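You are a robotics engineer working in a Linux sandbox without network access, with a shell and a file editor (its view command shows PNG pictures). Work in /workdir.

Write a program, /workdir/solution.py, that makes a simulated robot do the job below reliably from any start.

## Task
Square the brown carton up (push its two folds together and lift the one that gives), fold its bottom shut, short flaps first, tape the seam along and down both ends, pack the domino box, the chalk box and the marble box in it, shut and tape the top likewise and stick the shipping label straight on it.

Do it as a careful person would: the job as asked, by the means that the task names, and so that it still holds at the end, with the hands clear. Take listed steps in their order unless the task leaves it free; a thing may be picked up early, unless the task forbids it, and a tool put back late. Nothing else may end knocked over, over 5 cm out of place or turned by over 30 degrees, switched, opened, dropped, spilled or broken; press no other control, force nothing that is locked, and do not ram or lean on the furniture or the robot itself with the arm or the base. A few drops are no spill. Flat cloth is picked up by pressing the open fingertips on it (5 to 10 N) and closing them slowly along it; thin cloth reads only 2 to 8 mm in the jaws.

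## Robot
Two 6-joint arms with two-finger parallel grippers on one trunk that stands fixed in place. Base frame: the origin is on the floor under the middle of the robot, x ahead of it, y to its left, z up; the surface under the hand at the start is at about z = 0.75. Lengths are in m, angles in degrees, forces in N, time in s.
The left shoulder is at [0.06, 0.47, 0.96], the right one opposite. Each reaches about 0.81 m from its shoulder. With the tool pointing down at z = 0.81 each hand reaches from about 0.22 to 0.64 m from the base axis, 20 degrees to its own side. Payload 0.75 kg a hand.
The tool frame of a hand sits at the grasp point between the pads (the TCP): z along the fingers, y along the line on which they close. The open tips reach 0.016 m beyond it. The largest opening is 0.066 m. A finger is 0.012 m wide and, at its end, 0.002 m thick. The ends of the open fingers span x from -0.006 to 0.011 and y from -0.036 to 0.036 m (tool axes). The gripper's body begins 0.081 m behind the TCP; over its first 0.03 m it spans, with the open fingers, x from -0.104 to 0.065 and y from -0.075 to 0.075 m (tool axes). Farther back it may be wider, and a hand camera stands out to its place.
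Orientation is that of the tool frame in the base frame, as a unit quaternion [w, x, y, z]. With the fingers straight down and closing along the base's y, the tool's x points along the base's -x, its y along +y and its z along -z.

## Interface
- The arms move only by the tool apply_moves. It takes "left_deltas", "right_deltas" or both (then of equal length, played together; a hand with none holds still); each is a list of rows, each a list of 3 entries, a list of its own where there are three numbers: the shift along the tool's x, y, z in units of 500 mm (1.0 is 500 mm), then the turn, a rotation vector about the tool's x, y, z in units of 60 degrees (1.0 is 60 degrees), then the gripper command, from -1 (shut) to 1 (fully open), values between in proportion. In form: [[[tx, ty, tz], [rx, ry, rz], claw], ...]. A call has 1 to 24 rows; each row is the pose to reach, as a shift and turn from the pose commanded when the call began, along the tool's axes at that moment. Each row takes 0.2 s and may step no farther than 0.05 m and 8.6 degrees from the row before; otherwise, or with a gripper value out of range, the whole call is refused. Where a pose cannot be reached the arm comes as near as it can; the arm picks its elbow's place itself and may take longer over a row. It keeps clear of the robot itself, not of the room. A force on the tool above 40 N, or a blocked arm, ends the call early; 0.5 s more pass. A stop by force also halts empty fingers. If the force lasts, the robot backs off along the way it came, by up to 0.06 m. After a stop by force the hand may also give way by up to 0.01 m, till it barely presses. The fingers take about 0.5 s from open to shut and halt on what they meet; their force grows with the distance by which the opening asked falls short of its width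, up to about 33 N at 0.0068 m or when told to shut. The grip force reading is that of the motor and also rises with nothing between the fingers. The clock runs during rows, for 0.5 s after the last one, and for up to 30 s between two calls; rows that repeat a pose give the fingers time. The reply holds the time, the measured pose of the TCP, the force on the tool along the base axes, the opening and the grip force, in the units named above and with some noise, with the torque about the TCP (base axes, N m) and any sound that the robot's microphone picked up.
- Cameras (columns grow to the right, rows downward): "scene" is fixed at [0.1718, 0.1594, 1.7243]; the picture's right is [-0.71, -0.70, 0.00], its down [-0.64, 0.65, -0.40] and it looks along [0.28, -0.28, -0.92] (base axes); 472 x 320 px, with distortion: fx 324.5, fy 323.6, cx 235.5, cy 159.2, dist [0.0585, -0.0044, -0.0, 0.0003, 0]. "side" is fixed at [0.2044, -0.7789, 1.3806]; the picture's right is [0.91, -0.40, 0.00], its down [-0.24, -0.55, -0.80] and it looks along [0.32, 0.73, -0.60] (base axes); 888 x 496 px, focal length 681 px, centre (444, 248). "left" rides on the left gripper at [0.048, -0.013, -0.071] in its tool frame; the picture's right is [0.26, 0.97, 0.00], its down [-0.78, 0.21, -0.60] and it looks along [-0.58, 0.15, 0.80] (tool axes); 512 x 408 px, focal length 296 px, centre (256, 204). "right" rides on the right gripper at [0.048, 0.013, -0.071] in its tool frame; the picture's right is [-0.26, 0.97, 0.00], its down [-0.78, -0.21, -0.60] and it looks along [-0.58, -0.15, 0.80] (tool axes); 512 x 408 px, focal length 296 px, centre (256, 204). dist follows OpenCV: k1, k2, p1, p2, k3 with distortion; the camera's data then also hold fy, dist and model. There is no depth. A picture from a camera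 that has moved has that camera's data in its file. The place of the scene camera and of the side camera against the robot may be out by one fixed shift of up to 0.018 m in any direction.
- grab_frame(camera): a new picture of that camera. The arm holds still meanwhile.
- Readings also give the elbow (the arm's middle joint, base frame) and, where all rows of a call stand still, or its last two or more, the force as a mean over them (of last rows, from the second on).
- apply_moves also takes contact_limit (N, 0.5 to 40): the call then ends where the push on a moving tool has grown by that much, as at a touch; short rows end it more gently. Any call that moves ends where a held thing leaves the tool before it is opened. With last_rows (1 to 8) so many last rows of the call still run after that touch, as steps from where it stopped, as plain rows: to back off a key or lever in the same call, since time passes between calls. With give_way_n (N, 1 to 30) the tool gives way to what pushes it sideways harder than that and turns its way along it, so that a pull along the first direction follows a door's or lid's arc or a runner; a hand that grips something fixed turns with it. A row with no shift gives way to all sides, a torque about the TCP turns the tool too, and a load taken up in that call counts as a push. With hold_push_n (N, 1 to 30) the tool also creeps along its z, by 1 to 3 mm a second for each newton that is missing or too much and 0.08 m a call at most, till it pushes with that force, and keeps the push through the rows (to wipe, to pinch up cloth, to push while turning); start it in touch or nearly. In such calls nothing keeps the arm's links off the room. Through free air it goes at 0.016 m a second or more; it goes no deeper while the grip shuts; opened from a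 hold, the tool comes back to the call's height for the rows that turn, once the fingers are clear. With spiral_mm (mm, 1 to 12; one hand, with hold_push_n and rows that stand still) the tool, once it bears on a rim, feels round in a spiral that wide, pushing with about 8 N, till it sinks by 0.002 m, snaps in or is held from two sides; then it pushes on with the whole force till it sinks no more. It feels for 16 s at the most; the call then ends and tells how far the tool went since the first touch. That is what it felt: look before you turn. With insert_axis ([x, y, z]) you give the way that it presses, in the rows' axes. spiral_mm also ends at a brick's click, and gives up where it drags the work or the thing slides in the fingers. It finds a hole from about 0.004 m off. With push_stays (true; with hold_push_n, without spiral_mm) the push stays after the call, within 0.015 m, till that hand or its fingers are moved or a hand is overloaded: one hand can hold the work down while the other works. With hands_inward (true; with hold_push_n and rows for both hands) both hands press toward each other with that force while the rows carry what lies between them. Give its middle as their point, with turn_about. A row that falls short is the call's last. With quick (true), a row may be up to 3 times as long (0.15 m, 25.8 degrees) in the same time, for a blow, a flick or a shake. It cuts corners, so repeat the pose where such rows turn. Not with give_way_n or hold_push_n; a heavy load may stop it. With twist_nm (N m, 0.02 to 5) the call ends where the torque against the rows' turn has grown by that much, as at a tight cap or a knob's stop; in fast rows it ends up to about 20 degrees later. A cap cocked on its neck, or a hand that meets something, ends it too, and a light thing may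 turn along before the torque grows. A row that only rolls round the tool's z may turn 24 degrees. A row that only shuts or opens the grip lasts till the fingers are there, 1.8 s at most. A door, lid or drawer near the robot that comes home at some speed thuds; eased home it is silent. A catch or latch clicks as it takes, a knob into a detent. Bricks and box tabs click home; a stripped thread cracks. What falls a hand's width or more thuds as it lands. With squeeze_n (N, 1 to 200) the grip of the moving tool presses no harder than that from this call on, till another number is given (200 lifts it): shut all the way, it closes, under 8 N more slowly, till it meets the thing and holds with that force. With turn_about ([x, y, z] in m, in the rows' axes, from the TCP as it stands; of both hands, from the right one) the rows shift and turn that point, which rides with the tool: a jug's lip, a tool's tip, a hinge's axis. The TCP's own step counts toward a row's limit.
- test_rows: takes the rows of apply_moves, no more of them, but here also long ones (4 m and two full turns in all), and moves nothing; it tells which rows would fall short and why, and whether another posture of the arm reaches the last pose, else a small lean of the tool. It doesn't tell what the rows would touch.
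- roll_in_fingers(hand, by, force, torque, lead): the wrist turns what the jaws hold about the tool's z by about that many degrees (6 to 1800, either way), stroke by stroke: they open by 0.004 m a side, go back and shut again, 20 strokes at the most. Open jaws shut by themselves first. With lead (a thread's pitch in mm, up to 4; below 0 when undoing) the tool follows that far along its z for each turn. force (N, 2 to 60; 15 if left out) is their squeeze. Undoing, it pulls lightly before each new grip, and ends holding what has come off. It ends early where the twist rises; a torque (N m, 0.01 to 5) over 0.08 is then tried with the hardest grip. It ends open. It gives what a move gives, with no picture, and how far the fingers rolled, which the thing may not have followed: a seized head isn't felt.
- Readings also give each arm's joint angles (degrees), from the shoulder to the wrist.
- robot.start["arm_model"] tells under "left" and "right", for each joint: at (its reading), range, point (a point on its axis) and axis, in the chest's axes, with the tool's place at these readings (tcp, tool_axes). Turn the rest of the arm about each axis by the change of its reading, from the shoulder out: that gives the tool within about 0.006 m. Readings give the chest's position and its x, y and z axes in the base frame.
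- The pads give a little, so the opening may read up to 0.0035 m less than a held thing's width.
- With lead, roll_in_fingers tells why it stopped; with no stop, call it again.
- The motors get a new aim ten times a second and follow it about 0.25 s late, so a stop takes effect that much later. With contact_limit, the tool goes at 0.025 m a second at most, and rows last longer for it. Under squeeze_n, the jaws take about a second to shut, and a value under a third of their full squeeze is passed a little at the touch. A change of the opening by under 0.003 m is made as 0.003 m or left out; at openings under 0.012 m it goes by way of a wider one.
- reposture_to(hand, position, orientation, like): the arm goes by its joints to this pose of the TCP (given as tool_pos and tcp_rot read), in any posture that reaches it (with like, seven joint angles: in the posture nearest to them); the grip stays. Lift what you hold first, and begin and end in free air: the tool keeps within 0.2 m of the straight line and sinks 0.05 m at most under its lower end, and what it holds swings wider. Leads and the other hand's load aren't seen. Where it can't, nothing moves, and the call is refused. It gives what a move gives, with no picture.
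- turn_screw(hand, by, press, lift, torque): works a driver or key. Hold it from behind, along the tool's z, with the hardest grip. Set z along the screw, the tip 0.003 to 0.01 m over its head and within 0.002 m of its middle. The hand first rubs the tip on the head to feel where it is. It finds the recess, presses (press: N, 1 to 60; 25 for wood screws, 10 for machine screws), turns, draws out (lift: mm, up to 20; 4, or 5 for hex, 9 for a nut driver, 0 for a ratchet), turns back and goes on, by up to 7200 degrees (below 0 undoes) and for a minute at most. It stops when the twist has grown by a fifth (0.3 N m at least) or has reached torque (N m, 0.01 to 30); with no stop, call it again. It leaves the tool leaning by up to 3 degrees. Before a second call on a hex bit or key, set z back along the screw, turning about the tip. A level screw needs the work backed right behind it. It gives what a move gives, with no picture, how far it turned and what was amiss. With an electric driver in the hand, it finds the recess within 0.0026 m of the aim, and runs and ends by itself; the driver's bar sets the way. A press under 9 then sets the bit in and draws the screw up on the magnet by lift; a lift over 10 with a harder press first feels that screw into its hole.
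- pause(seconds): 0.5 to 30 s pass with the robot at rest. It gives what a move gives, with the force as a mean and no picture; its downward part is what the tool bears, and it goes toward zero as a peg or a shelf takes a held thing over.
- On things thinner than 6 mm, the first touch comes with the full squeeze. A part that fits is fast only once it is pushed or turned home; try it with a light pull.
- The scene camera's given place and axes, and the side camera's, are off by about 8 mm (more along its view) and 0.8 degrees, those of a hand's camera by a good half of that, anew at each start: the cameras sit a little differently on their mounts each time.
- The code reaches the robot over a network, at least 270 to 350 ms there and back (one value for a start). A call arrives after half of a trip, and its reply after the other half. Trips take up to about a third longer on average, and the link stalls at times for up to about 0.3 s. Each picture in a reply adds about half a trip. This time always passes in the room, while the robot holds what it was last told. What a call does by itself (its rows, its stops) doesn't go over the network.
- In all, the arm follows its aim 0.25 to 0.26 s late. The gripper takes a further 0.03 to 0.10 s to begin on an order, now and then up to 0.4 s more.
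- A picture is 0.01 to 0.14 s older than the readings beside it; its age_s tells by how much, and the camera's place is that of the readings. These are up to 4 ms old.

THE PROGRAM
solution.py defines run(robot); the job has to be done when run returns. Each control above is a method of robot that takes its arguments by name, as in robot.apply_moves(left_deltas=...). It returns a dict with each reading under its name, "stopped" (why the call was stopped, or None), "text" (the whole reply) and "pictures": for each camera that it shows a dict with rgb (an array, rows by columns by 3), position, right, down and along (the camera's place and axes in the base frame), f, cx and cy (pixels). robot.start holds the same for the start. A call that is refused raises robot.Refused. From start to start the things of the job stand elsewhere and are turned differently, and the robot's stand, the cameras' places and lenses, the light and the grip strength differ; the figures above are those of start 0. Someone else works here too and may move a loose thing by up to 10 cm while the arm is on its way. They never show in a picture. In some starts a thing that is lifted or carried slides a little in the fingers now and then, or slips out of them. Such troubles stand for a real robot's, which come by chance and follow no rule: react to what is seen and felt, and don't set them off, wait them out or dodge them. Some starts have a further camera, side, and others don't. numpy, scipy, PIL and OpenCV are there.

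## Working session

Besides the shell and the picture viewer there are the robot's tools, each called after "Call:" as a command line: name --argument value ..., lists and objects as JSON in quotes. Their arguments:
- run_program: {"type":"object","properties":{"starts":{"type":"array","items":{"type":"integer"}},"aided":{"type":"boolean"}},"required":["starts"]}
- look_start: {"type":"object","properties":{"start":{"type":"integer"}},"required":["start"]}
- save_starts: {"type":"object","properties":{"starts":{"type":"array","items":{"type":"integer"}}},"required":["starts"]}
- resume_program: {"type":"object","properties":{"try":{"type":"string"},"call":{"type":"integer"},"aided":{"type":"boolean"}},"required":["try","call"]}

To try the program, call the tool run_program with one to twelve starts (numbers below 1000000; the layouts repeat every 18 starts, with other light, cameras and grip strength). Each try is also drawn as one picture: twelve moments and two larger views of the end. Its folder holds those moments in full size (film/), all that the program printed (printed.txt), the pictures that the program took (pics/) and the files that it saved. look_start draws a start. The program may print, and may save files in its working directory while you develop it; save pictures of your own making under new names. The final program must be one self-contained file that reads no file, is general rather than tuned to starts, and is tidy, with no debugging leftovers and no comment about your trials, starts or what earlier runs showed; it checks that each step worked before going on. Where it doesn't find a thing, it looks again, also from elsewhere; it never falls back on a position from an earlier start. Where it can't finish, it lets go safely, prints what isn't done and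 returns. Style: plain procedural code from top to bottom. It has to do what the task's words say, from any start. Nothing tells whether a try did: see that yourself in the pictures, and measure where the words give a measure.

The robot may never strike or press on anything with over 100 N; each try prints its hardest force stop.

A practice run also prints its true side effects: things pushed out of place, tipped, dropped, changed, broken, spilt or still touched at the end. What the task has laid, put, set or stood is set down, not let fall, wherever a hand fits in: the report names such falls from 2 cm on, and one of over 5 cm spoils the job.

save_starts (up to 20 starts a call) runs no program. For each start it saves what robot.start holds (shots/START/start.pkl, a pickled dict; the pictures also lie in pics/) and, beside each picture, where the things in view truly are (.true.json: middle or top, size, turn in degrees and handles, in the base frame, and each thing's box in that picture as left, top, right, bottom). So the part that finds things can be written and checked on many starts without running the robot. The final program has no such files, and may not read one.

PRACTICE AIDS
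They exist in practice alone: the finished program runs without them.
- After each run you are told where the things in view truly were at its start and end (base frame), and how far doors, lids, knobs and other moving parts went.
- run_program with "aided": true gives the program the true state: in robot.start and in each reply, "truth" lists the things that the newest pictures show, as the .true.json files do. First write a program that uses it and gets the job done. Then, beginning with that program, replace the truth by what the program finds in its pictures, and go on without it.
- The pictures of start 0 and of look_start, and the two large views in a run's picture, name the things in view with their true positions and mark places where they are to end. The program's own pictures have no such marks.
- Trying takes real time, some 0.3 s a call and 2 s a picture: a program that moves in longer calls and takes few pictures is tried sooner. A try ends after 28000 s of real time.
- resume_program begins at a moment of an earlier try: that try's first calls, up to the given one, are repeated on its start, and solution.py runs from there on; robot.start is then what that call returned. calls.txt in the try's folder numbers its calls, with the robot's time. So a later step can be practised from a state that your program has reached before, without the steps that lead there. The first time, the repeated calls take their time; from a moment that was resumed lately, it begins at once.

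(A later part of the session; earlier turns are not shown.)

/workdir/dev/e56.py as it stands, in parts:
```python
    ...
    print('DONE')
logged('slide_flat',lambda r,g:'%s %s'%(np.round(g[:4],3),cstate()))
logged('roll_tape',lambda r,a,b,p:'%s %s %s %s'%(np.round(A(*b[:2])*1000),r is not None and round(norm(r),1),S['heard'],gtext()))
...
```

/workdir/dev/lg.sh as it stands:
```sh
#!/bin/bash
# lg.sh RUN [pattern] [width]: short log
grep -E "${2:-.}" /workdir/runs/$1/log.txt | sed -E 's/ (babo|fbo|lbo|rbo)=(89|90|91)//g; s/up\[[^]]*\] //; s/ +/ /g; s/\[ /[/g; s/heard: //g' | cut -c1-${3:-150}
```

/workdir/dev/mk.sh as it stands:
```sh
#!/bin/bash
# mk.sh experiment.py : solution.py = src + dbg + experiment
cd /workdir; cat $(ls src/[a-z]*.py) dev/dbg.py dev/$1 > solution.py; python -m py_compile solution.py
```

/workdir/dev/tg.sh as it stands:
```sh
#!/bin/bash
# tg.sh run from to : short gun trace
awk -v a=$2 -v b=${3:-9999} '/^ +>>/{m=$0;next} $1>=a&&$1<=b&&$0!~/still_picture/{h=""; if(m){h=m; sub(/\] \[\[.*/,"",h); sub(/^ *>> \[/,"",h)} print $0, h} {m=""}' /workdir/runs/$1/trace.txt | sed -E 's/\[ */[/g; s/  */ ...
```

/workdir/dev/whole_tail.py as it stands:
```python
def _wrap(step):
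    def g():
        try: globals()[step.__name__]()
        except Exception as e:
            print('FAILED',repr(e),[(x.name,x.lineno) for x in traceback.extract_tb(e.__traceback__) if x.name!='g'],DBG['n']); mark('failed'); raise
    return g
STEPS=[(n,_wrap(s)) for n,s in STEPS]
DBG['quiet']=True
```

```bash
cd /workdir; bash dev/lg.sh 096_start8 'tape|label|gun' 170; bash dev/tg.sh 096_start8 $(grep cut_tape runs/096_start8/trace.txt | head -1 | awk '{print $1-2}') $(grep cut_tape runs/096_start8/trace.txt | tail -1 | awk '{print $1}'); tail -3 runs/096_start8/printed.txt | cut -c1-200
```

```text
483 still_there gun
495 take_gun [388 -171 802] [-27 0 0 89 90 90 90 90] C[390 -171 802] y-27.9 th89 bat=90 ft=90 lt=90 rt=90
498 see_gun [184.3 34.5 -19.5] piv -5.4 G piv-5 inp-0 tool[184 33 -19] carton[-150 14 134]
501 roll_tape [-126. 34.] 5.6 snap, rip G piv-3 inp-12 tool[190 -7 -12] carton[-127 3 25]
505 see_gun [190.7 34.5 -13.7] piv -3.4 G piv-4 inp-0 tool[190 32 -15] carton[-128 6 79]
507 start_tape True G piv-4 inp-1 tool[191 31 -15] carton[-104 0 80]
509 roll_tape [-25. 64.] 8.7 rip, rip G piv-3 inp-1 tool[191 31 -13] carton[-30 -1 65]
517 roll_tape [106. 64.] 8.7 rip, rip, riprip G piv-3 inp-3 tool[192 25 -13] carton[100 -4 64]
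522 roll_tape [126. -8.] 5.6 rip, snap, rip G piv-2 inp13 tool[182 75 -8] carton[126 6 -8]
536 put_gun_back [388 -171 802] [-27 0 0 89 90 90 90 90] C[390 -171 802] y-27.8 th89 bat=90 ft=90 lt=90 rt=90
545 tape_shown [81, 84, 80]
548 tape_shown [68, 68, 66]
548 tape_shown [54, 50, 50, 50, 50, 50, 47, 47, 49, 49, 48, 48, 48, 51, 51, 50, 49, 48, 46, 48, 50]
548 taped True
563 see_label (array([-0.0005, 0.0004, -1.4823]), (array([-7., 26., 131.]), -118.0, 28, [0.91, 0.956], 'C[390 -171 802] y-27.8 up[0'))
600 see_label (array([-0.0024, -0.0005, 1.2282]), (array([3., 31., 53.]), -117.0, 0, [0.855, 0.855], 'C[390 -171 802] y-27.7 up[0'))
516 roll_tape R [263 -103 1045] e[43 -22 4] F[4 4 1] g21.6 | 390 -171 802 y-27.8 piv-3 inp-1 tool[191 29 -13] carton[69 -2 64] 'rip, rip, rip'
517 roll_tape R [222 -82 1038] e[2 -2 -3] F[-1 -6 5] g22.1 | 390 -171 802 y-27.8 piv-3 inp-3 tool[192 25 -13] carton[100 -4 64] 'rip'
518 cut_tape R [166 -52 1017] e[0 1 4] F[1 -5 -1] g21.6 | 390 -171 802 y-27.8 piv-4 inp1 tool[191 35 -14] carton[120 0 74] 
519 cut_tape R [143 -40 1009] e[0 0 3] F[0 -6 -1] g21.6 | 390 -171 802 y-27.8 piv-4 inp1 tool[191 35 -14] carton[145 0 67] 
520 cut_tape R [146 -40 975] e[-1 2 5] F[-1 1 1] g21.6 | 390 -171 802 y-27.8 piv-3 inp0 tool[191 33 -12] carton[141 4 34] 
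521 roll_tape R [158 -46 971] e[-1 3 0] F[-5 7 -10] g23.5 | 390 -171 802 y-27.8 piv-2 inp8 tool[186 61 -9] carton[125 5 31] 'rip'
522 roll_tape R [159 -48 936] e[0 1 2] F[-4 -2 1] g25.0 | 390 -171 802 y-27.8 piv-2 inp13 tool[182 75 -8] carton[126 6 -8] 'rip, snap, rip'
523 cut_tape R [174 -54 946] e[1 2 -1] F[-4 6 -12] g25.0 | 390 -171 802 y-27.8 piv-2 inp13 tool[180 76 -9] carton[127 5 -12] 
524 cut_tape R [187 -61 957] e[-1 3 -2] F[-5 6 -12] g25.0 | 390 -171 802 y-27.8 piv-2 inp14 tool[180 78 -10] carton[128 4 -12] 'snap'
525 cut_tape R [185 -61 983] e[0 1 -2] F[0 -1 -12] g24.2 | 390 -171 802 y-27.8 piv-2 inp10 tool[186 66 -8] carton[196 4 -13] 
526 cut_tape R [216 -77 1107] e[-1 2 -2] F[-1 2 -10] g23.5 | 390 -171 802 y-27.8 piv-1 inp9 tool[188 62 -7] carton[172 7 109] 
409 pack [ 394 -263  804] [  3   0   0  89   1   0 -30 -33] C[ 396 -264  802] y3.6 up[ 0 90  0] th89 babo=90 bat=-31 fbo=90 ft=-32 lbo=90
427 stand_carton [ 396 -160  805] [-21   0   0  89   0   1 -31 -33] C[ 396 -160  802] y-21.6 up[ 0 90  0] th89 babo=90 bat=-31 fbo=90 ft=-32 rbo=90
435 fold_short_flaps [ 396 -160  805] [-21   0   0  89  90  90 -31 -33] C[ 396 -160  802] y-21.6 up[ 0 90  0] th89 babo=90 b
```

View /workdir/runs/096_start8/film.png

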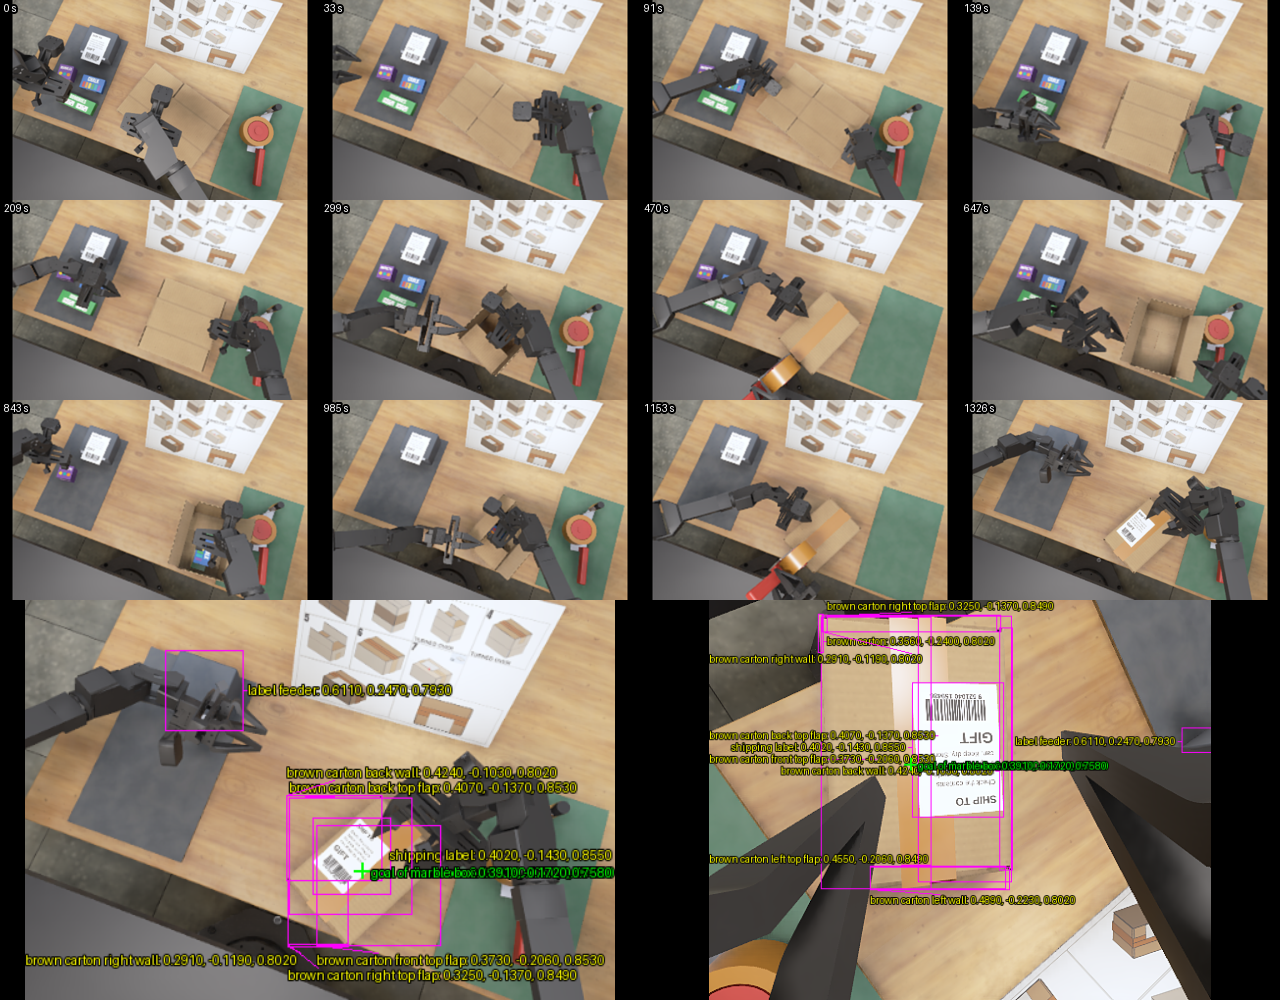

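```bash
cd /workdir; ls v | head -40
```

```text
a.png
all_scene_0.png
all_scene_9.png
all_side_0.png
all_side_12.png
all_side_6.png
m.png
m1.png
s0_left.png
s0_right.png
s0_scene.png
s0_side.png
sheet.png
```

View /workdir/v/sheet.png

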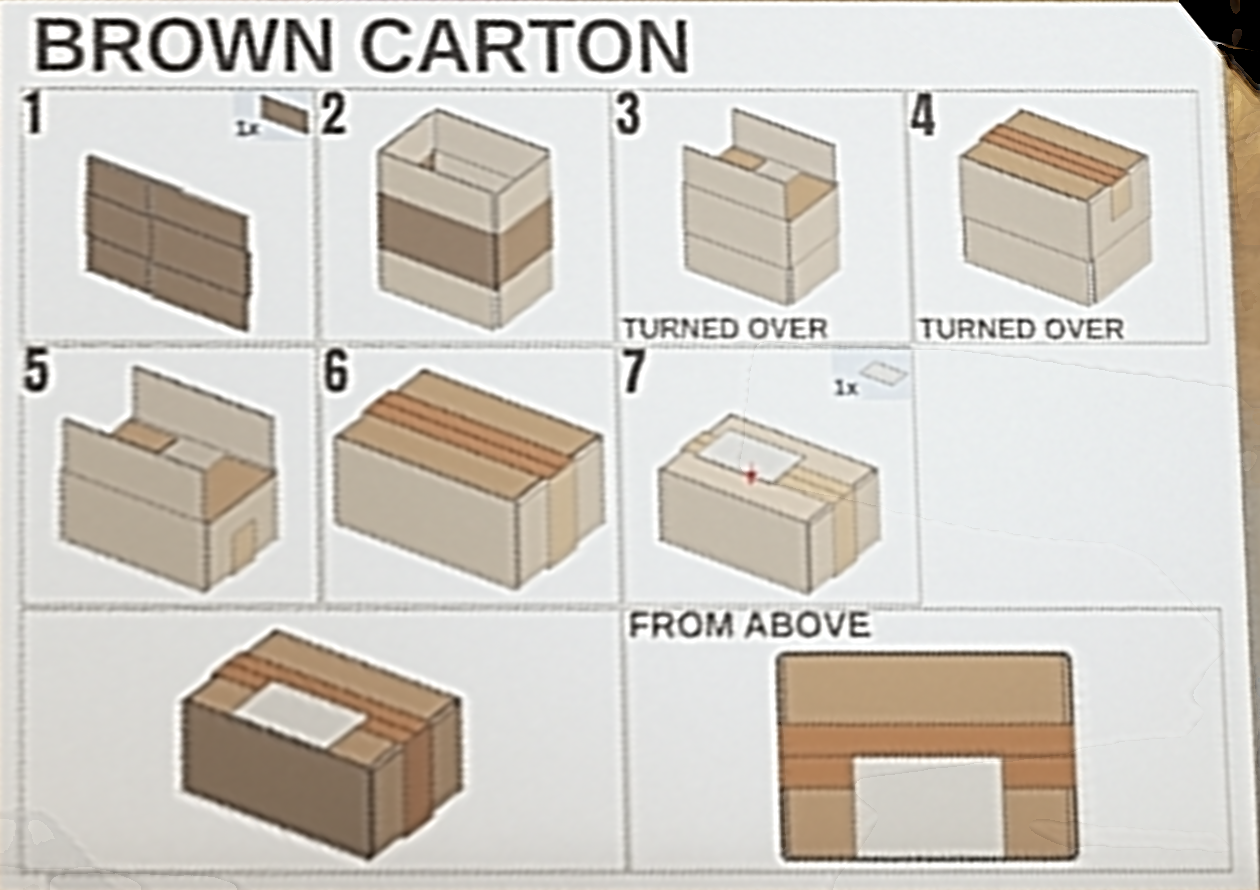

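```bash
cd /workdir && cat dev/full.py dev/whole_tail.py > dev/e56.py && sed -i "s/^logged('slide_flat'/logged('drag_clear',lambda r,n:(S['things'][n],DBG['now'].get(n,{}).get('centre')))\nlogged('slide_flat'/" dev/full.py && cat dev/full.py dev/whole_tail.py > dev/e56.py && bash dev/mk.sh e56.py; rm -rf dev/src_097; cp -r src dev/src_097; df -h /workdir | tail -1; du -sh runs
```

```text
/dev/vda        252G  5.4G   76G   7% /
3.7G	runs
```

Call:
run_program --starts '[14,15,16,29,30,31]' --aided true

```text
start 14: the program ran to its end; ended at 1327 s after 577 calls; force stops 0; side effects: none; picture: runs/097_start14/film.png
truly, at the start (base frame, m): brown carton middle [0.36, -0.139, 0.752], turned -84.0 degrees; domino box middle [0.324, 0.128, 0.773], turned -87.0 degrees; brown carton inside top [0.316, -0.143, 0.828], turned -84.0 degrees; chalk box middle [0.416, 0.112, 0.77], turned -80.0 degrees; marble box middle [0.41, 0.222, 0.778], turned -76.0 degrees; shipping label middle [0.538, 0.149, 0.831], turned -84.0 degrees; brown carton left wall middle [0.357, -0.104, 0.758], turned to 2.0 degrees (shut 90.0, open 0.0); brown carton left bottom flap middle [0.272, -0.112, 0.758], turned to 0.0 degrees (shut 90.0, open 0.0); brown carton front bottom flap middle [0.272, -0.148, 0.752], turned to 0.0 degrees (shut 90.0, open 0.0); brown carton left top flap middle [0.441, -0.095, 0.758], turned to 0.0 degrees (shut 90.0, open 0.0); brown carton front top flap middle [0.449, -0.13, 0.752], turned to 0.0 degrees (shut 90.0, open 0.0); brown carton back wall middle [0.375, -0.288, 0.761], turned to 178.0 degrees (shut 90.0, open 0.0); brown carton back bottom flap middle [0.287, -0.297, 0.761], turned to 0.0 degrees (shut 90.0, open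 0.0); brown carton back top flap middle [0.464, -0.279, 0.761], turned to 0.0 degrees (shut 90.0, open 0.0); brown carton right wall middle [0.379, -0.323, 0.754], turned to 2.0 degrees (shut 90.0, open 0.0); brown carton right bottom flap middle [0.294, -0.331, 0.754], turned to -0.0 degrees (shut 90.0, open 0.0)
truly, at the end (base frame, m): brown carton middle [0.369, -0.232, 0.802], turned 159.0 degrees; domino box middle [0.365, -0.148, 0.774], turned 159.0 degrees; brown carton inside top [0.397, -0.161, 0.758], turned 159.0 degrees; chalk box middle [0.363, -0.147, 0.805], turned -21.0 degrees; marble box middle [0.462, -0.187, 0.78], turned -21.0 degrees; shipping label middle [0.403, -0.131, 0.855], turned -112.0 degrees; brown carton front top flap middle [0.383, -0.196, 0.853], turned to 90.3 degrees (shut 90.0, open 0.0); brown carton right top flap middle [0.326, -0.131, 0.849], turned to 90.0 degrees (shut 90.0, open 0.0); brown carton left top flap middle [0.462, -0.187, 0.849], turned to 90.0 degrees (shut 90.0, open 0.0); brown carton back top flap middle [0.405, -0.122, 0.853], turned to 90.3 degrees (shut 90.0, open 0.0); brown carton right wall middle [0.29, -0.119, 0.802], turned to 87.6 degrees (shut 90.0, open 0.0); brown carton front bottom flap middle [0.383, -0.196, 0.752], turned to 90.0 degrees (shut 90.0, open 0.0); red tape gun middle [0.42, -0.55, 0.785], turned 14.0 degrees; brown carton left wall middle [0.498, -0.2, 0.802], turned to 87.6 degrees (shut 90.0, open 0.0); green side board middle [0.415, -0.566, 0.753], turned -88.0 degrees; brown carton right bottom flap middle [0.326, -0.131, 0.755], turned to 89.7 degrees (shut 90.0, open 0.0)
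truly, parts that move: brown carton left wall turns from 90 (shut) to 0 (open) degrees: 2 at the start, 2 to 135 on the way, 87.6 at the end; brown carton left bottom flap turns from 90 (shut) to 0 (open) degrees: 0 at the start, 0 to 102.5 on the way, 89.7 at the end; brown carton front bottom flap turns from 90 (shut) to 0 (open) degrees: 0 at the start, -1.5 to 90.3 on the way, 90 at the end; brown carton left top flap turns from 90 (shut) to 0 (open) degrees: 0 at the start, 0 to 103.4 on the way, 90 at the end; brown carton front top flap turns from 90 (shut) to 0 (open) degrees: 0 at the start, -66.9 to 90.3 on the way, 90.3 at the end; brown carton back wall turns from 90 (shut) to 0 (open) degrees: 178 at the start, 45 to 178 on the way, 92.4 at the end; brown carton back bottom flap turns from 90 (shut) to 0 (open) degrees: 0 at the start, -1.8 to 90.3 on the way, 90 at the end; brown carton back top flap turns from 90 (shut) to 0 (open) degrees: 0 at the start, -56.5 to 90.3 on the way, 90.3 at the end
The carton is packed, taped and labelled.

start 15: the program ran to its end; ended at 1346 s after 596 calls; force stops 0; side effects: none; picture: runs/097_start15/film.png
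truly, at the start (base frame, m): brown carton middle [0.407, -0.023, 0.752], turned -105.0 degrees; domino box middle [0.3, 0.219, 0.773], turned -93.0 degrees; brown carton inside top [0.364, -0.011, 0.828], turned -105.0 degrees; chalk box middle [0.39, 0.194, 0.77], turned -86.0 degrees; marble box middle [0.395, 0.304, 0.778], turned -82.0 degrees; shipping label middle [0.515, 0.219, 0.831], turned -90.0 degrees; brown carton back wall middle [0.368, -0.168, 0.761], turned to 178.0 degrees (shut 90.0, open 0.0); brown carton back bottom flap middle [0.282, -0.144, 0.761], turned to 0.0 degrees (shut 90.0, open 0.0); brown carton front bottom flap middle [0.322, 0.0, 0.752], turned to 0.0 degrees (shut 90.0, open 0.0); brown carton left bottom flap middle [0.335, 0.033, 0.758], turned to 0.0 degrees (shut 90.0, open 0.0); brown carton left wall middle [0.417, 0.011, 0.758], turned to 2.0 degrees (shut 90.0, open 0.0); brown carton back top flap middle [0.453, -0.191, 0.761], turned to 0.0 degrees (shut 90.0, open 0.0); brown carton front top flap middle [0.493, -0.047, 0.752], turned to 0.0 degrees (shut 90.0, open 0.0); brown carton left top flap middle [0.498, -0.012, 0.758], turned to 0.0 degrees (shut 90.0, open 0.0); brown carton right top flap middle [0.44, -0.224, 0.754], turned to -0.0 degrees (shut 90.0, open 0.0); black packing board middle [0.415, 0.254, 0.753], turned -90.0 degrees
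truly, at the end (base frame, m): brown carton middle [0.363, -0.24, 0.802], turned 153.0 degrees; domino box middle [0.367, -0.155, 0.774], turned -27.0 degrees; brown carton inside top [0.398, -0.171, 0.758], turned 153.0 degrees; chalk box middle [0.364, -0.152, 0.805], turned -27.0 degrees; marble box middle [0.462, -0.203, 0.78], turned 153.0 degrees; shipping label middle [0.406, -0.142, 0.855], turned -115.0 degrees; brown carton front top flap middle [0.38, -0.206, 0.853], turned to 90.2 degrees (shut 90.0, open 0.0); brown carton right top flap middle [0.33, -0.135, 0.849], turned to 89.9 degrees (shut 90.0, open 0.0); brown carton left top flap middle [0.46, -0.204, 0.849], turned to 89.9 degrees (shut 90.0, open 0.0); red tape gun middle [0.443, -0.47, 0.785], turned 6.0 degrees; brown carton back top flap middle [0.409, -0.134, 0.853], turned to 90.3 degrees (shut 90.0, open 0.0); black packing board middle [0.415, 0.254, 0.753], turned -90.0 degrees; green side board middle [0.431, -0.482, 0.753], turned -93.0 degrees; brown carton front bottom flap middle [0.38, -0.206, 0.752], turned to 90.0 degrees (shut 90.0, open 0.0); brown carton right wall middle [0.295, -0.119, 0.802], turned to 87.4 degrees (shut 90.0, open 0.0); brown carton left wall middle [0.495, -0.22, 0.802], turned to 87.4 degrees (shut 90.0, open 0.0)
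truly, parts that move: brown carton back wall turns from 90 (shut) to 0 (open) degrees: 178 at the start, 45 to 178 on the way, 92.6 at the end; brown carton back bottom flap turns from 90 (shut) to 0 (open) degrees: 0 at the start, -1.5 to 90.3 on the way, 90 at the end; brown carton front bottom flap turns from 90 (shut) to 0 (open) degrees: 0 at the start, -1.3 to 90.3 on the way, 90 at the end; brown carton left bottom flap turns from 90 (shut) to 0 (open) degrees: 0 at the start, 0 to 100.1 on the way, 89.7 at the end; brown carton left wall turns from 90 (shut) to 0 (open) degrees: 2 at the start, 2 to 135 on the way, 87.4 at the end; brown carton back top flap turns from 90 (shut) to 0 (open) degrees: 0 at the start, -56.2 to 90.3 on the way, 90.3 at the end; brown carton front top flap turns from 90 (shut) to 0 (open) degrees: 0 at the start, -63.7 to 90.3 on the way, 90.2 at the end; brown carton left top flap turns from 90 (shut) to 0 (open) degrees: 0 at the start, 0 to 102.5 on the way, 89.9 at the end
The carton is packed, taped and labelled.

start 16: the program ran to its end; ended at 1325 s after 575 calls; force stops 0; side effects: none; picture: runs/097_start16/film.png
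truly, at the start (base frame, m): brown carton middle [0.348, -0.093, 0.752], turned -94.0 degrees; domino box middle [0.339, 0.163, 0.773], turned -93.0 degrees; brown carton inside top [0.304, -0.089, 0.828], turned -94.0 degrees; chalk box middle [0.429, 0.138, 0.77], turned -86.0 degrees; marble box middle [0.434, 0.248, 0.778], turned -82.0 degrees; shipping label middle [0.554, 0.164, 0.831], turned -90.0 degrees; brown carton left bottom flap middle [0.266, -0.051, 0.758], turned to 0.0 degrees (shut 90.0, open 0.0); brown carton front bottom flap middle [0.26, -0.086, 0.752], turned to 0.0 degrees (shut 90.0, open 0.0); brown carton left wall middle [0.351, -0.058, 0.758], turned to 2.0 degrees (shut 90.0, open 0.0); black packing board middle [0.454, 0.198, 0.753], turned -90.0 degrees; brown carton left top flap middle [0.435, -0.064, 0.758], turned to 0.0 degrees (shut 90.0, open 0.0); brown carton back bottom flap middle [0.248, -0.235, 0.761], turned to 0.0 degrees (shut 90.0, open 0.0); brown carton front top flap middle [0.437, -0.099, 0.752], turned to 0.0 degrees (shut 90.0, open 0.0); brown carton back wall middle [0.337, -0.242, 0.761], turned to 178.0 degrees (shut 90.0, open 0.0); label feeder middle [0.58, 0.164, 0.793], turned -90.0 degrees; brown carton back top flap middle [0.426, -0.249, 0.761], turned to 0.0 degrees (shut 90.0, open 0.0)
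truly, at the end (base frame, m): brown carton middle [0.426, -0.104, 0.802], turned -26.0 degrees; domino box middle [0.36, -0.156, 0.774], turned 153.0 degrees; brown carton inside top [0.392, -0.173, 0.758], turned -26.0 degrees; chalk box middle [0.362, -0.157, 0.805], turned -27.0 degrees; marble box middle [0.455, -0.204, 0.78], turned 154.0 degrees; shipping label middle [0.402, -0.143, 0.855], turned -115.0 degrees; brown carton back top flap middle [0.372, -0.206, 0.853], turned to 90.3 degrees (shut 90.0, open 0.0); brown carton back wall middle [0.355, -0.24, 0.802], turned to 88.8 degrees (shut 90.0, open 0.0); brown carton left top flap middle [0.324, -0.14, 0.849], turned to 90.0 degrees (shut 90.0, open 0.0); red tape gun middle [0.383, -0.497, 0.785], turned 12.0 degrees; brown carton right top flap middle [0.457, -0.204, 0.849], turned to 90.0 degrees (shut 90.0, open 0.0); brown carton front top flap middle [0.409, -0.138, 0.853], turned to 90.3 degrees (shut 90.0, open 0.0); green side board middle [0.379, -0.51, 0.753], turned -88.0 degrees; brown carton back bottom flap middle [0.372, -0.206, 0.752], turned to 90.0 degrees (shut 90.0, open 0.0); brown carton left wall middle [0.29, -0.122, 0.802], turned to 91.2 degrees (shut 90.0, open 0.0); brown carton right wall middle [0.49, -0.222, 0.802], turned to 91.2 degrees (shut 90.0, open 0.0)
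truly, parts that move: brown carton left bottom flap turns from 90 (shut) to 0 (open) degrees: 0 at the start, 0 to 102.7 on the way, 89.7 at the end; brown carton front bottom flap turns from 90 (shut) to 0 (open) degrees: 0 at the start, 0 to 90.3 on the way, 90 at the end; brown carton left wall turns from 90 (shut) to 0 (open) degrees: 2 at the start, 2 to 135 on the way, 91.2 at the end; brown carton left top flap turns from 90 (shut) to 0 (open) degrees: 0 at the start, 0 to 101.9 on the way, 90 at the end; brown carton back bottom flap turns from 90 (shut) to 0 (open) degrees: 0 at the start, -1.6 to 90.3 on the way, 90 at the end; brown carton front top flap turns from 90 (shut) to 0 (open) degrees: 0 at the start, -55.6 to 90.3 on the way, 90.3 at the end; brown carton back wall turns from 90 (shut) to 0 (open) degrees: 178 at the start, 45 to 178 on the way, 88.8 at the end; brown carton back top flap turns from 90 (shut) to 0 (open) degrees: 0 at the start, -64.6 to 90.3 on the way, 90.3 at the end
The carton is packed, taped and labelled.

start 29: the program ran to its end; ended at 1367 s after 627 calls; force stops 0; side effects: none; picture: runs/097_start29/film.png
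truly, at the start (base frame, m): brown carton middle [0.412, -0.141, 0.752], turned -81.0 degrees; domino box middle [0.375, 0.087, 0.773], turned -93.0 degrees; brown carton inside top [0.368, -0.148, 0.828], turned -81.0 degrees; chalk box middle [0.465, 0.061, 0.77], turned -86.0 degrees; marble box middle [0.471, 0.171, 0.778], turned -82.0 degrees; shipping label middle [0.59, 0.086, 0.831], turned -90.0 degrees; brown carton left bottom flap middle [0.322, -0.12, 0.758], turned to 0.0 degrees (shut 90.0, open 0.0); brown carton front bottom flap middle [0.324, -0.155, 0.752], turned to 0.0 degrees (shut 90.0, open 0.0); brown carton left wall middle [0.406, -0.107, 0.758], turned to 2.0 degrees (shut 90.0, open 0.0); black packing board middle [0.49, 0.121, 0.753], turned -90.0 degrees; brown carton back bottom flap middle [0.347, -0.303, 0.761], turned to 0.0 degrees (shut 90.0, open 0.0); brown carton back wall middle [0.435, -0.289, 0.761], turned to 178.0 degrees (shut 90.0, open 0.0); brown carton left top flap middle [0.49, -0.094, 0.758], turned to 0.0 degrees (shut 90.0, open 0.0); brown carton right bottom flap middle [0.356, -0.337, 0.754], turned to -0.0 degrees (shut 90.0, open 0.0); brown carton front top flap middle [0.499, -0.128, 0.752], turned to 0.0 degrees (shut 90.0, open 0.0); brown carton right wall middle [0.44, -0.324, 0.754], turned to 2.0 degrees (shut 90.0, open 0.0)
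truly, at the end (base frame, m): brown carton middle [0.365, -0.23, 0.802], turned 158.0 degrees; domino box middle [0.365, -0.147, 0.774], turned -22.0 degrees; brown carton inside top [0.393, -0.159, 0.758], turned 158.0 degrees; chalk box middle [0.363, -0.146, 0.805], turned 158.0 degrees; marble box middle [0.462, -0.189, 0.78], turned 67.0 degrees; shipping label middle [0.401, -0.13, 0.855], turned -111.0 degrees; brown carton front top flap middle [0.379, -0.195, 0.853], turned to 90.3 degrees (shut 90.0, open 0.0); brown carton right top flap middle [0.324, -0.131, 0.849], turned to 90.0 degrees (shut 90.0, open 0.0); brown carton left top flap middle [0.461, -0.186, 0.849], turned to 90.0 degrees (shut 90.0, open 0.0); brown carton back top flap middle [0.406, -0.122, 0.853], turned to 90.3 degrees (shut 90.0, open 0.0); brown carton right wall middle [0.289, -0.117, 0.802], turned to 89.5 degrees (shut 90.0, open 0.0); brown carton front bottom flap middle [0.379, -0.195, 0.752], turned to 90.0 degrees (shut 90.0, open 0.0); brown carton left wall middle [0.496, -0.2, 0.802], turned to 89.5 degrees (shut 90.0, open 0.0); brown carton right bottom flap middle [0.324, -0.131, 0.755], turned to 89.7 degrees (shut 90.0, open 0.0); brown carton left bottom flap middle [0.461, -0.186, 0.755], turned to 89.7 degrees (shut 90.0, open 0.0); brown carton back wall middle [0.42, -0.087, 0.802], turned to 90.5 degrees (shut 90.0, open 0.0)
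truly, parts that move: brown carton left bottom flap turns from 90 (shut) to 0 (open) degrees: 0 at the start, 0 to 108.9 on the way, 89.7 at the end; brown carton front bottom flap turns from 90 (shut) to 0 (open) degrees: 0 at the start, -1.5 to 90.3 on the way, 90 at the end; brown carton left wall turns from 90 (shut) to 0 (open) degrees: 2 at the start, 2 to 135 on the way, 89.5 at the end; brown carton back bottom flap turns from 90 (shut) to 0 (open) degrees: 0 at the start, -1.7 to 90.3 on the way, 90 at the end; brown carton back wall turns from 90 (shut) to 0 (open) degrees: 178 at the start, 45 to 178 on the way, 90.5 at the end; brown carton left top flap turns from 90 (shut) to 0 (open) degrees: 0 at the start, 0 to 104.4 on the way, 90 at the end; brown carton right bottom flap turns from 90 (shut) to 0 (open) degrees: -0 at the start, -0 to 103.4 on the way, 89.7 at the end; brown carton front top flap turns from 90 (shut) to 0 (open) degrees: 0 at the start, -64.7 to 90.3 on the way, 90.3 at the end
The carton is packed, taped and labelled.

start 30: the program ran to its end; ended at 1299 s after 593 calls; force stops 0; side effects: none; picture: runs/097_start30/film.png
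truly, at the start (base frame, m): brown carton middle [0.424, -0.092, 0.752], turned -88.0 degrees; domino box middle [0.375, 0.133, 0.773], turned -85.0 degrees; brown carton inside top [0.38, -0.094, 0.828], turned -88.0 degrees; chalk box middle [0.468, 0.121, 0.77], turned -78.0 degrees; marble box middle [0.457, 0.231, 0.778], turned -74.0 degrees; shipping label middle [0.588, 0.164, 0.831], turned -82.0 degrees; black packing board middle [0.484, 0.184, 0.753], turned -82.0 degrees; label feeder middle [0.614, 0.167, 0.793], turned -82.0 degrees; brown carton left bottom flap middle [0.338, -0.06, 0.758], turned to 0.0 degrees (shut 90.0, open 0.0); brown carton front bottom flap middle [0.336, -0.095, 0.752], turned to 0.0 degrees (shut 90.0, open 0.0); brown carton left wall middle [0.423, -0.057, 0.758], turned to 2.0 degrees (shut 90.0, open 0.0); brown carton back bottom flap middle [0.342, -0.245, 0.761], turned to 0.0 degrees (shut 90.0, open 0.0); brown carton left top flap middle [0.508, -0.053, 0.758], turned to 0.0 degrees (shut 90.0, open 0.0); brown carton right bottom flap middle [0.347, -0.28, 0.754], turned to -0.0 degrees (shut 90.0, open 0.0); brown carton back wall middle [0.43, -0.242, 0.761], turned to 178.0 degrees (shut 90.0, open 0.0); brown carton front top flap middle [0.513, -0.088, 0.752], turned to 0.0 degrees (shut 90.0, open 0.0)
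truly, at the end (base frame, m): brown carton middle [0.422, -0.088, 0.802], turned -22.0 degrees; domino box middle [0.364, -0.146, 0.774], turned -22.0 degrees; brown carton inside top [0.393, -0.159, 0.758], turned -22.0 degrees; chalk box middle [0.359, -0.144, 0.805], turned -22.0 degrees; marble box middle [0.461, -0.188, 0.78], turned -112.0 degrees; shipping label middle [0.402, -0.129, 0.855], turned -111.0 degrees; brown carton back top flap middle [0.375, -0.194, 0.853], turned to 90.2 degrees (shut 90.0, open 0.0); brown carton back wall middle [0.361, -0.229, 0.802], turned to 88.9 degrees (shut 90.0, open 0.0); brown carton left top flap middle [0.323, -0.132, 0.849], turned to 89.9 degrees (shut 90.0, open 0.0); brown carton right top flap middle [0.46, -0.185, 0.849], turned to 89.9 degrees (shut 90.0, open 0.0); brown carton front top flap middle [0.407, -0.123, 0.853], turned to 90.3 degrees (shut 90.0, open 0.0); brown carton left wall middle [0.288, -0.117, 0.802], turned to 91.1 degrees (shut 90.0, open 0.0); brown carton back bottom flap middle [0.375, -0.194, 0.752], turned to 90.0 degrees (shut 90.0, open 0.0); brown carton right wall middle [0.495, -0.201, 0.802], turned to 91.1 degrees (shut 90.0, open 0.0); red tape gun middle [0.471, -0.52, 0.785], turned 13.0 degrees; brown carton left bottom flap middle [0.323, -0.132, 0.755], turned to 89.7 degrees (shut 90.0, open 0.0)
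truly, parts that move: brown carton left bottom flap turns from 90 (shut) to 0 (open) degrees: 0 at the start, 0 to 104 on the way, 89.7 at the end; brown carton front bottom flap turns from 90 (shut) to 0 (open) degrees: 0 at the start, 0 to 90.3 on the way, 90 at the end; brown carton left wall turns from 90 (shut) to 0 (open) degrees: 2 at the start, 2 to 135 on the way, 91.1 at the end; brown carton back bottom flap turns from 90 (shut) to 0 (open) degrees: 0 at the start, -1.7 to 90.3 on the way, 90 at the end; brown carton left top flap turns from 90 (shut) to 0 (open) degrees: 0 at the start, 0 to 105 on the way, 89.9 at the end; brown carton right bottom flap turns from 90 (shut) to 0 (open) degrees: -0 at the start, -0 to 111.1 on the way, 89.7 at the end; brown carton back wall turns from 90 (shut) to 0 (open) degrees: 178 at the start, 45 to 178 on the way, 88.9 at the end; brown carton front top flap turns from 90 (shut) to 0 (open) degrees: 0 at the start, -60.1 to 90.3 on the way, 90.3 at the end
The carton is packed, taped and labelled.

start 31: the program ran to its end; ended at 1060 s after 452 calls; force stops 0; side effects: none; picture: runs/097_start31/film.png
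truly, at the start (base frame, m): brown carton middle [0.401, -0.146, 0.752], turned -75.0 degrees; domino box middle [0.317, 0.08, 0.773], turned -92.0 degrees; brown carton inside top [0.358, -0.157, 0.828], turned -75.0 degrees; chalk box middle [0.407, 0.057, 0.77], turned -85.0 degrees; marble box middle [0.409, 0.168, 0.778], turned -81.0 degrees; shipping label middle [0.532, 0.086, 0.831], turned -89.0 degrees; black packing board middle [0.431, 0.118, 0.753], turned -89.0 degrees; label feeder middle [0.558, 0.086, 0.793], turned -89.0 degrees; brown carton left bottom flap middle [0.31, -0.133, 0.758], turned to 0.0 degrees (shut 90.0, open 0.0); brown carton front bottom flap middle [0.315, -0.168, 0.752], turned to 0.0 degrees (shut 90.0, open 0.0); brown carton left wall middle [0.392, -0.112, 0.758], turned to 2.0 degrees (shut 90.0, open 0.0); brown carton back bottom flap middle [0.352, -0.313, 0.761], turned to 0.0 degrees (shut 90.0, open 0.0); brown carton left top flap middle [0.474, -0.091, 0.758], turned to 0.0 degrees (shut 90.0, open 0.0); brown carton back wall middle [0.438, -0.291, 0.761], turned to 178.0 degrees (shut 90.0, open 0.0); brown carton front top flap middle [0.487, -0.124, 0.752], turned to 0.0 degrees (shut 90.0, open 0.0); brown carton back top flap middle [0.524, -0.269, 0.761], turned to 0.0 degrees (shut 90.0, open 0.0)
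truly, at the end (base frame, m): brown carton middle [0.381, -0.237, 0.876], turned -20.0 degrees; domino box middle [0.317, 0.08, 0.773], turned -92.0 degrees; brown carton inside top [0.407, -0.164, 0.921], turned -20.0 degrees; chalk box middle [0.407, 0.057, 0.77], turned -85.0 degrees; marble box middle [0.409, 0.168, 0.778], turned -81.0 degrees; shipping label middle [0.532, 0.086, 0.831], turned -89.0 degrees; brown carton front bottom flap middle [0.394, -0.201, 0.927], turned to 90.2 degrees (shut 90.0, open 0.0); brown carton left bottom flap middle [0.339, -0.141, 0.923], turned to 90.0 degrees (shut 90.0, open 0.0); brown carton front top flap middle [0.381, -0.237, 0.788], turned to 0.3 degrees (shut 90.0, open 0.0); brown carton left wall middle [0.304, -0.128, 0.876], turned to 88.2 degrees (shut 90.0, open 0.0); brown carton right bottom flap middle [0.479, -0.189, 0.923], turned to 90.0 degrees (shut 90.0, open 0.0); brown carton back bottom flap middle [0.424, -0.13, 0.927], turned to 90.3 degrees (shut 90.0, open 0.0); brown carton right wall middle [0.515, -0.203, 0.876], turned to 88.2 degrees (shut 90.0, open 0.0); brown carton left top flap middle [0.304, -0.128, 0.792], turned to 0.0 degrees (shut 90.0, open 0.0); brown carton back wall middle [0.437, -0.094, 0.876], turned to 91.8 degrees (shut 90.0, open 0.0); red tape gun middle [0.442, -0.6, 0.785], turned 12.0 degrees
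truly, parts that move: brown carton left bottom flap turns from 90 (shut) to 0 (open) degrees: 0 at the start, 0 to 105.7 on the way, 90 at the end; brown carton front bottom flap turns from 90 (shut) to 0 (open) degrees: 0 at the start, -1.2 to 90.3 on the way, 90.2 at the end; brown carton left wall turns from 90 (shut) to 0 (open) degrees: 2 at the start, 2 to 135 on the way, 88.2 at the end; brown carton back bottom flap turns from 90 (shut) to 0 (open) degrees: 0 at the start, -2.1 to 90.3 on the way, 90.3 at the end; brown carton left top flap turns from 90 (shut) to 0 (open) degrees: 0 at the start, 0 to 0 on the way, 0 at the end; brown carton back wall turns from 90 (shut) to 0 (open) degrees: 178 at the start, 45 to 178 on the way, 91.8 at the end; brown carton front top flap turns from 90 (shut) to 0 (open) degrees: 0 at the start, -1.3 to 4.3 on the way, 0.3 at the end; brown carton back top flap turns from 90 (shut) to 0 (open) degrees: 0 at the start, -1 to 2.9 on the way, 1.1 at the end
solution.py:2335: RuntimeWarning: invalid value encountered in arcsin
  return 'C%s y%.1f up%s th%.0f %s'%(np.round(mid*1000).astype(int),wrap(yaw_of(R[:,0] if abs(R[2,0])<.7 else R[:,2]),180),np.round(np.degrees(np.arcsin(R[2]))).astype(int),t,' '.join('%s=%.0f'%kv for kv in sorted(f.items()) if abs(kv[1])>2))
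solution.py:2335: RuntimeWarning: invalid value encountered in cast
  return 'C%s y%.1f up%s th%.0f %s'%(np.round(mid*1000).astype(int),wrap(yaw_of(R[:,0] if abs(R[2,0])<.7 else R[:,2]),180),np.round(np.degrees(np.arcsin(R[2]))).astype(int),t,' '.join('%s=%.0f'%kv for kv in sorted(f.items()) if abs(kv[1])>2))
FAILED Failed('the tape does not lie along all of the seam') [('close_bottom', 2243), ('close_end', 1939), ('tape_seam', 1932)] 450
Not done: shutting and taping the bottom; packing the boxes; shutting and taping the top; sticking the label on. Reason: the tape does not lie along all of the seam.
```

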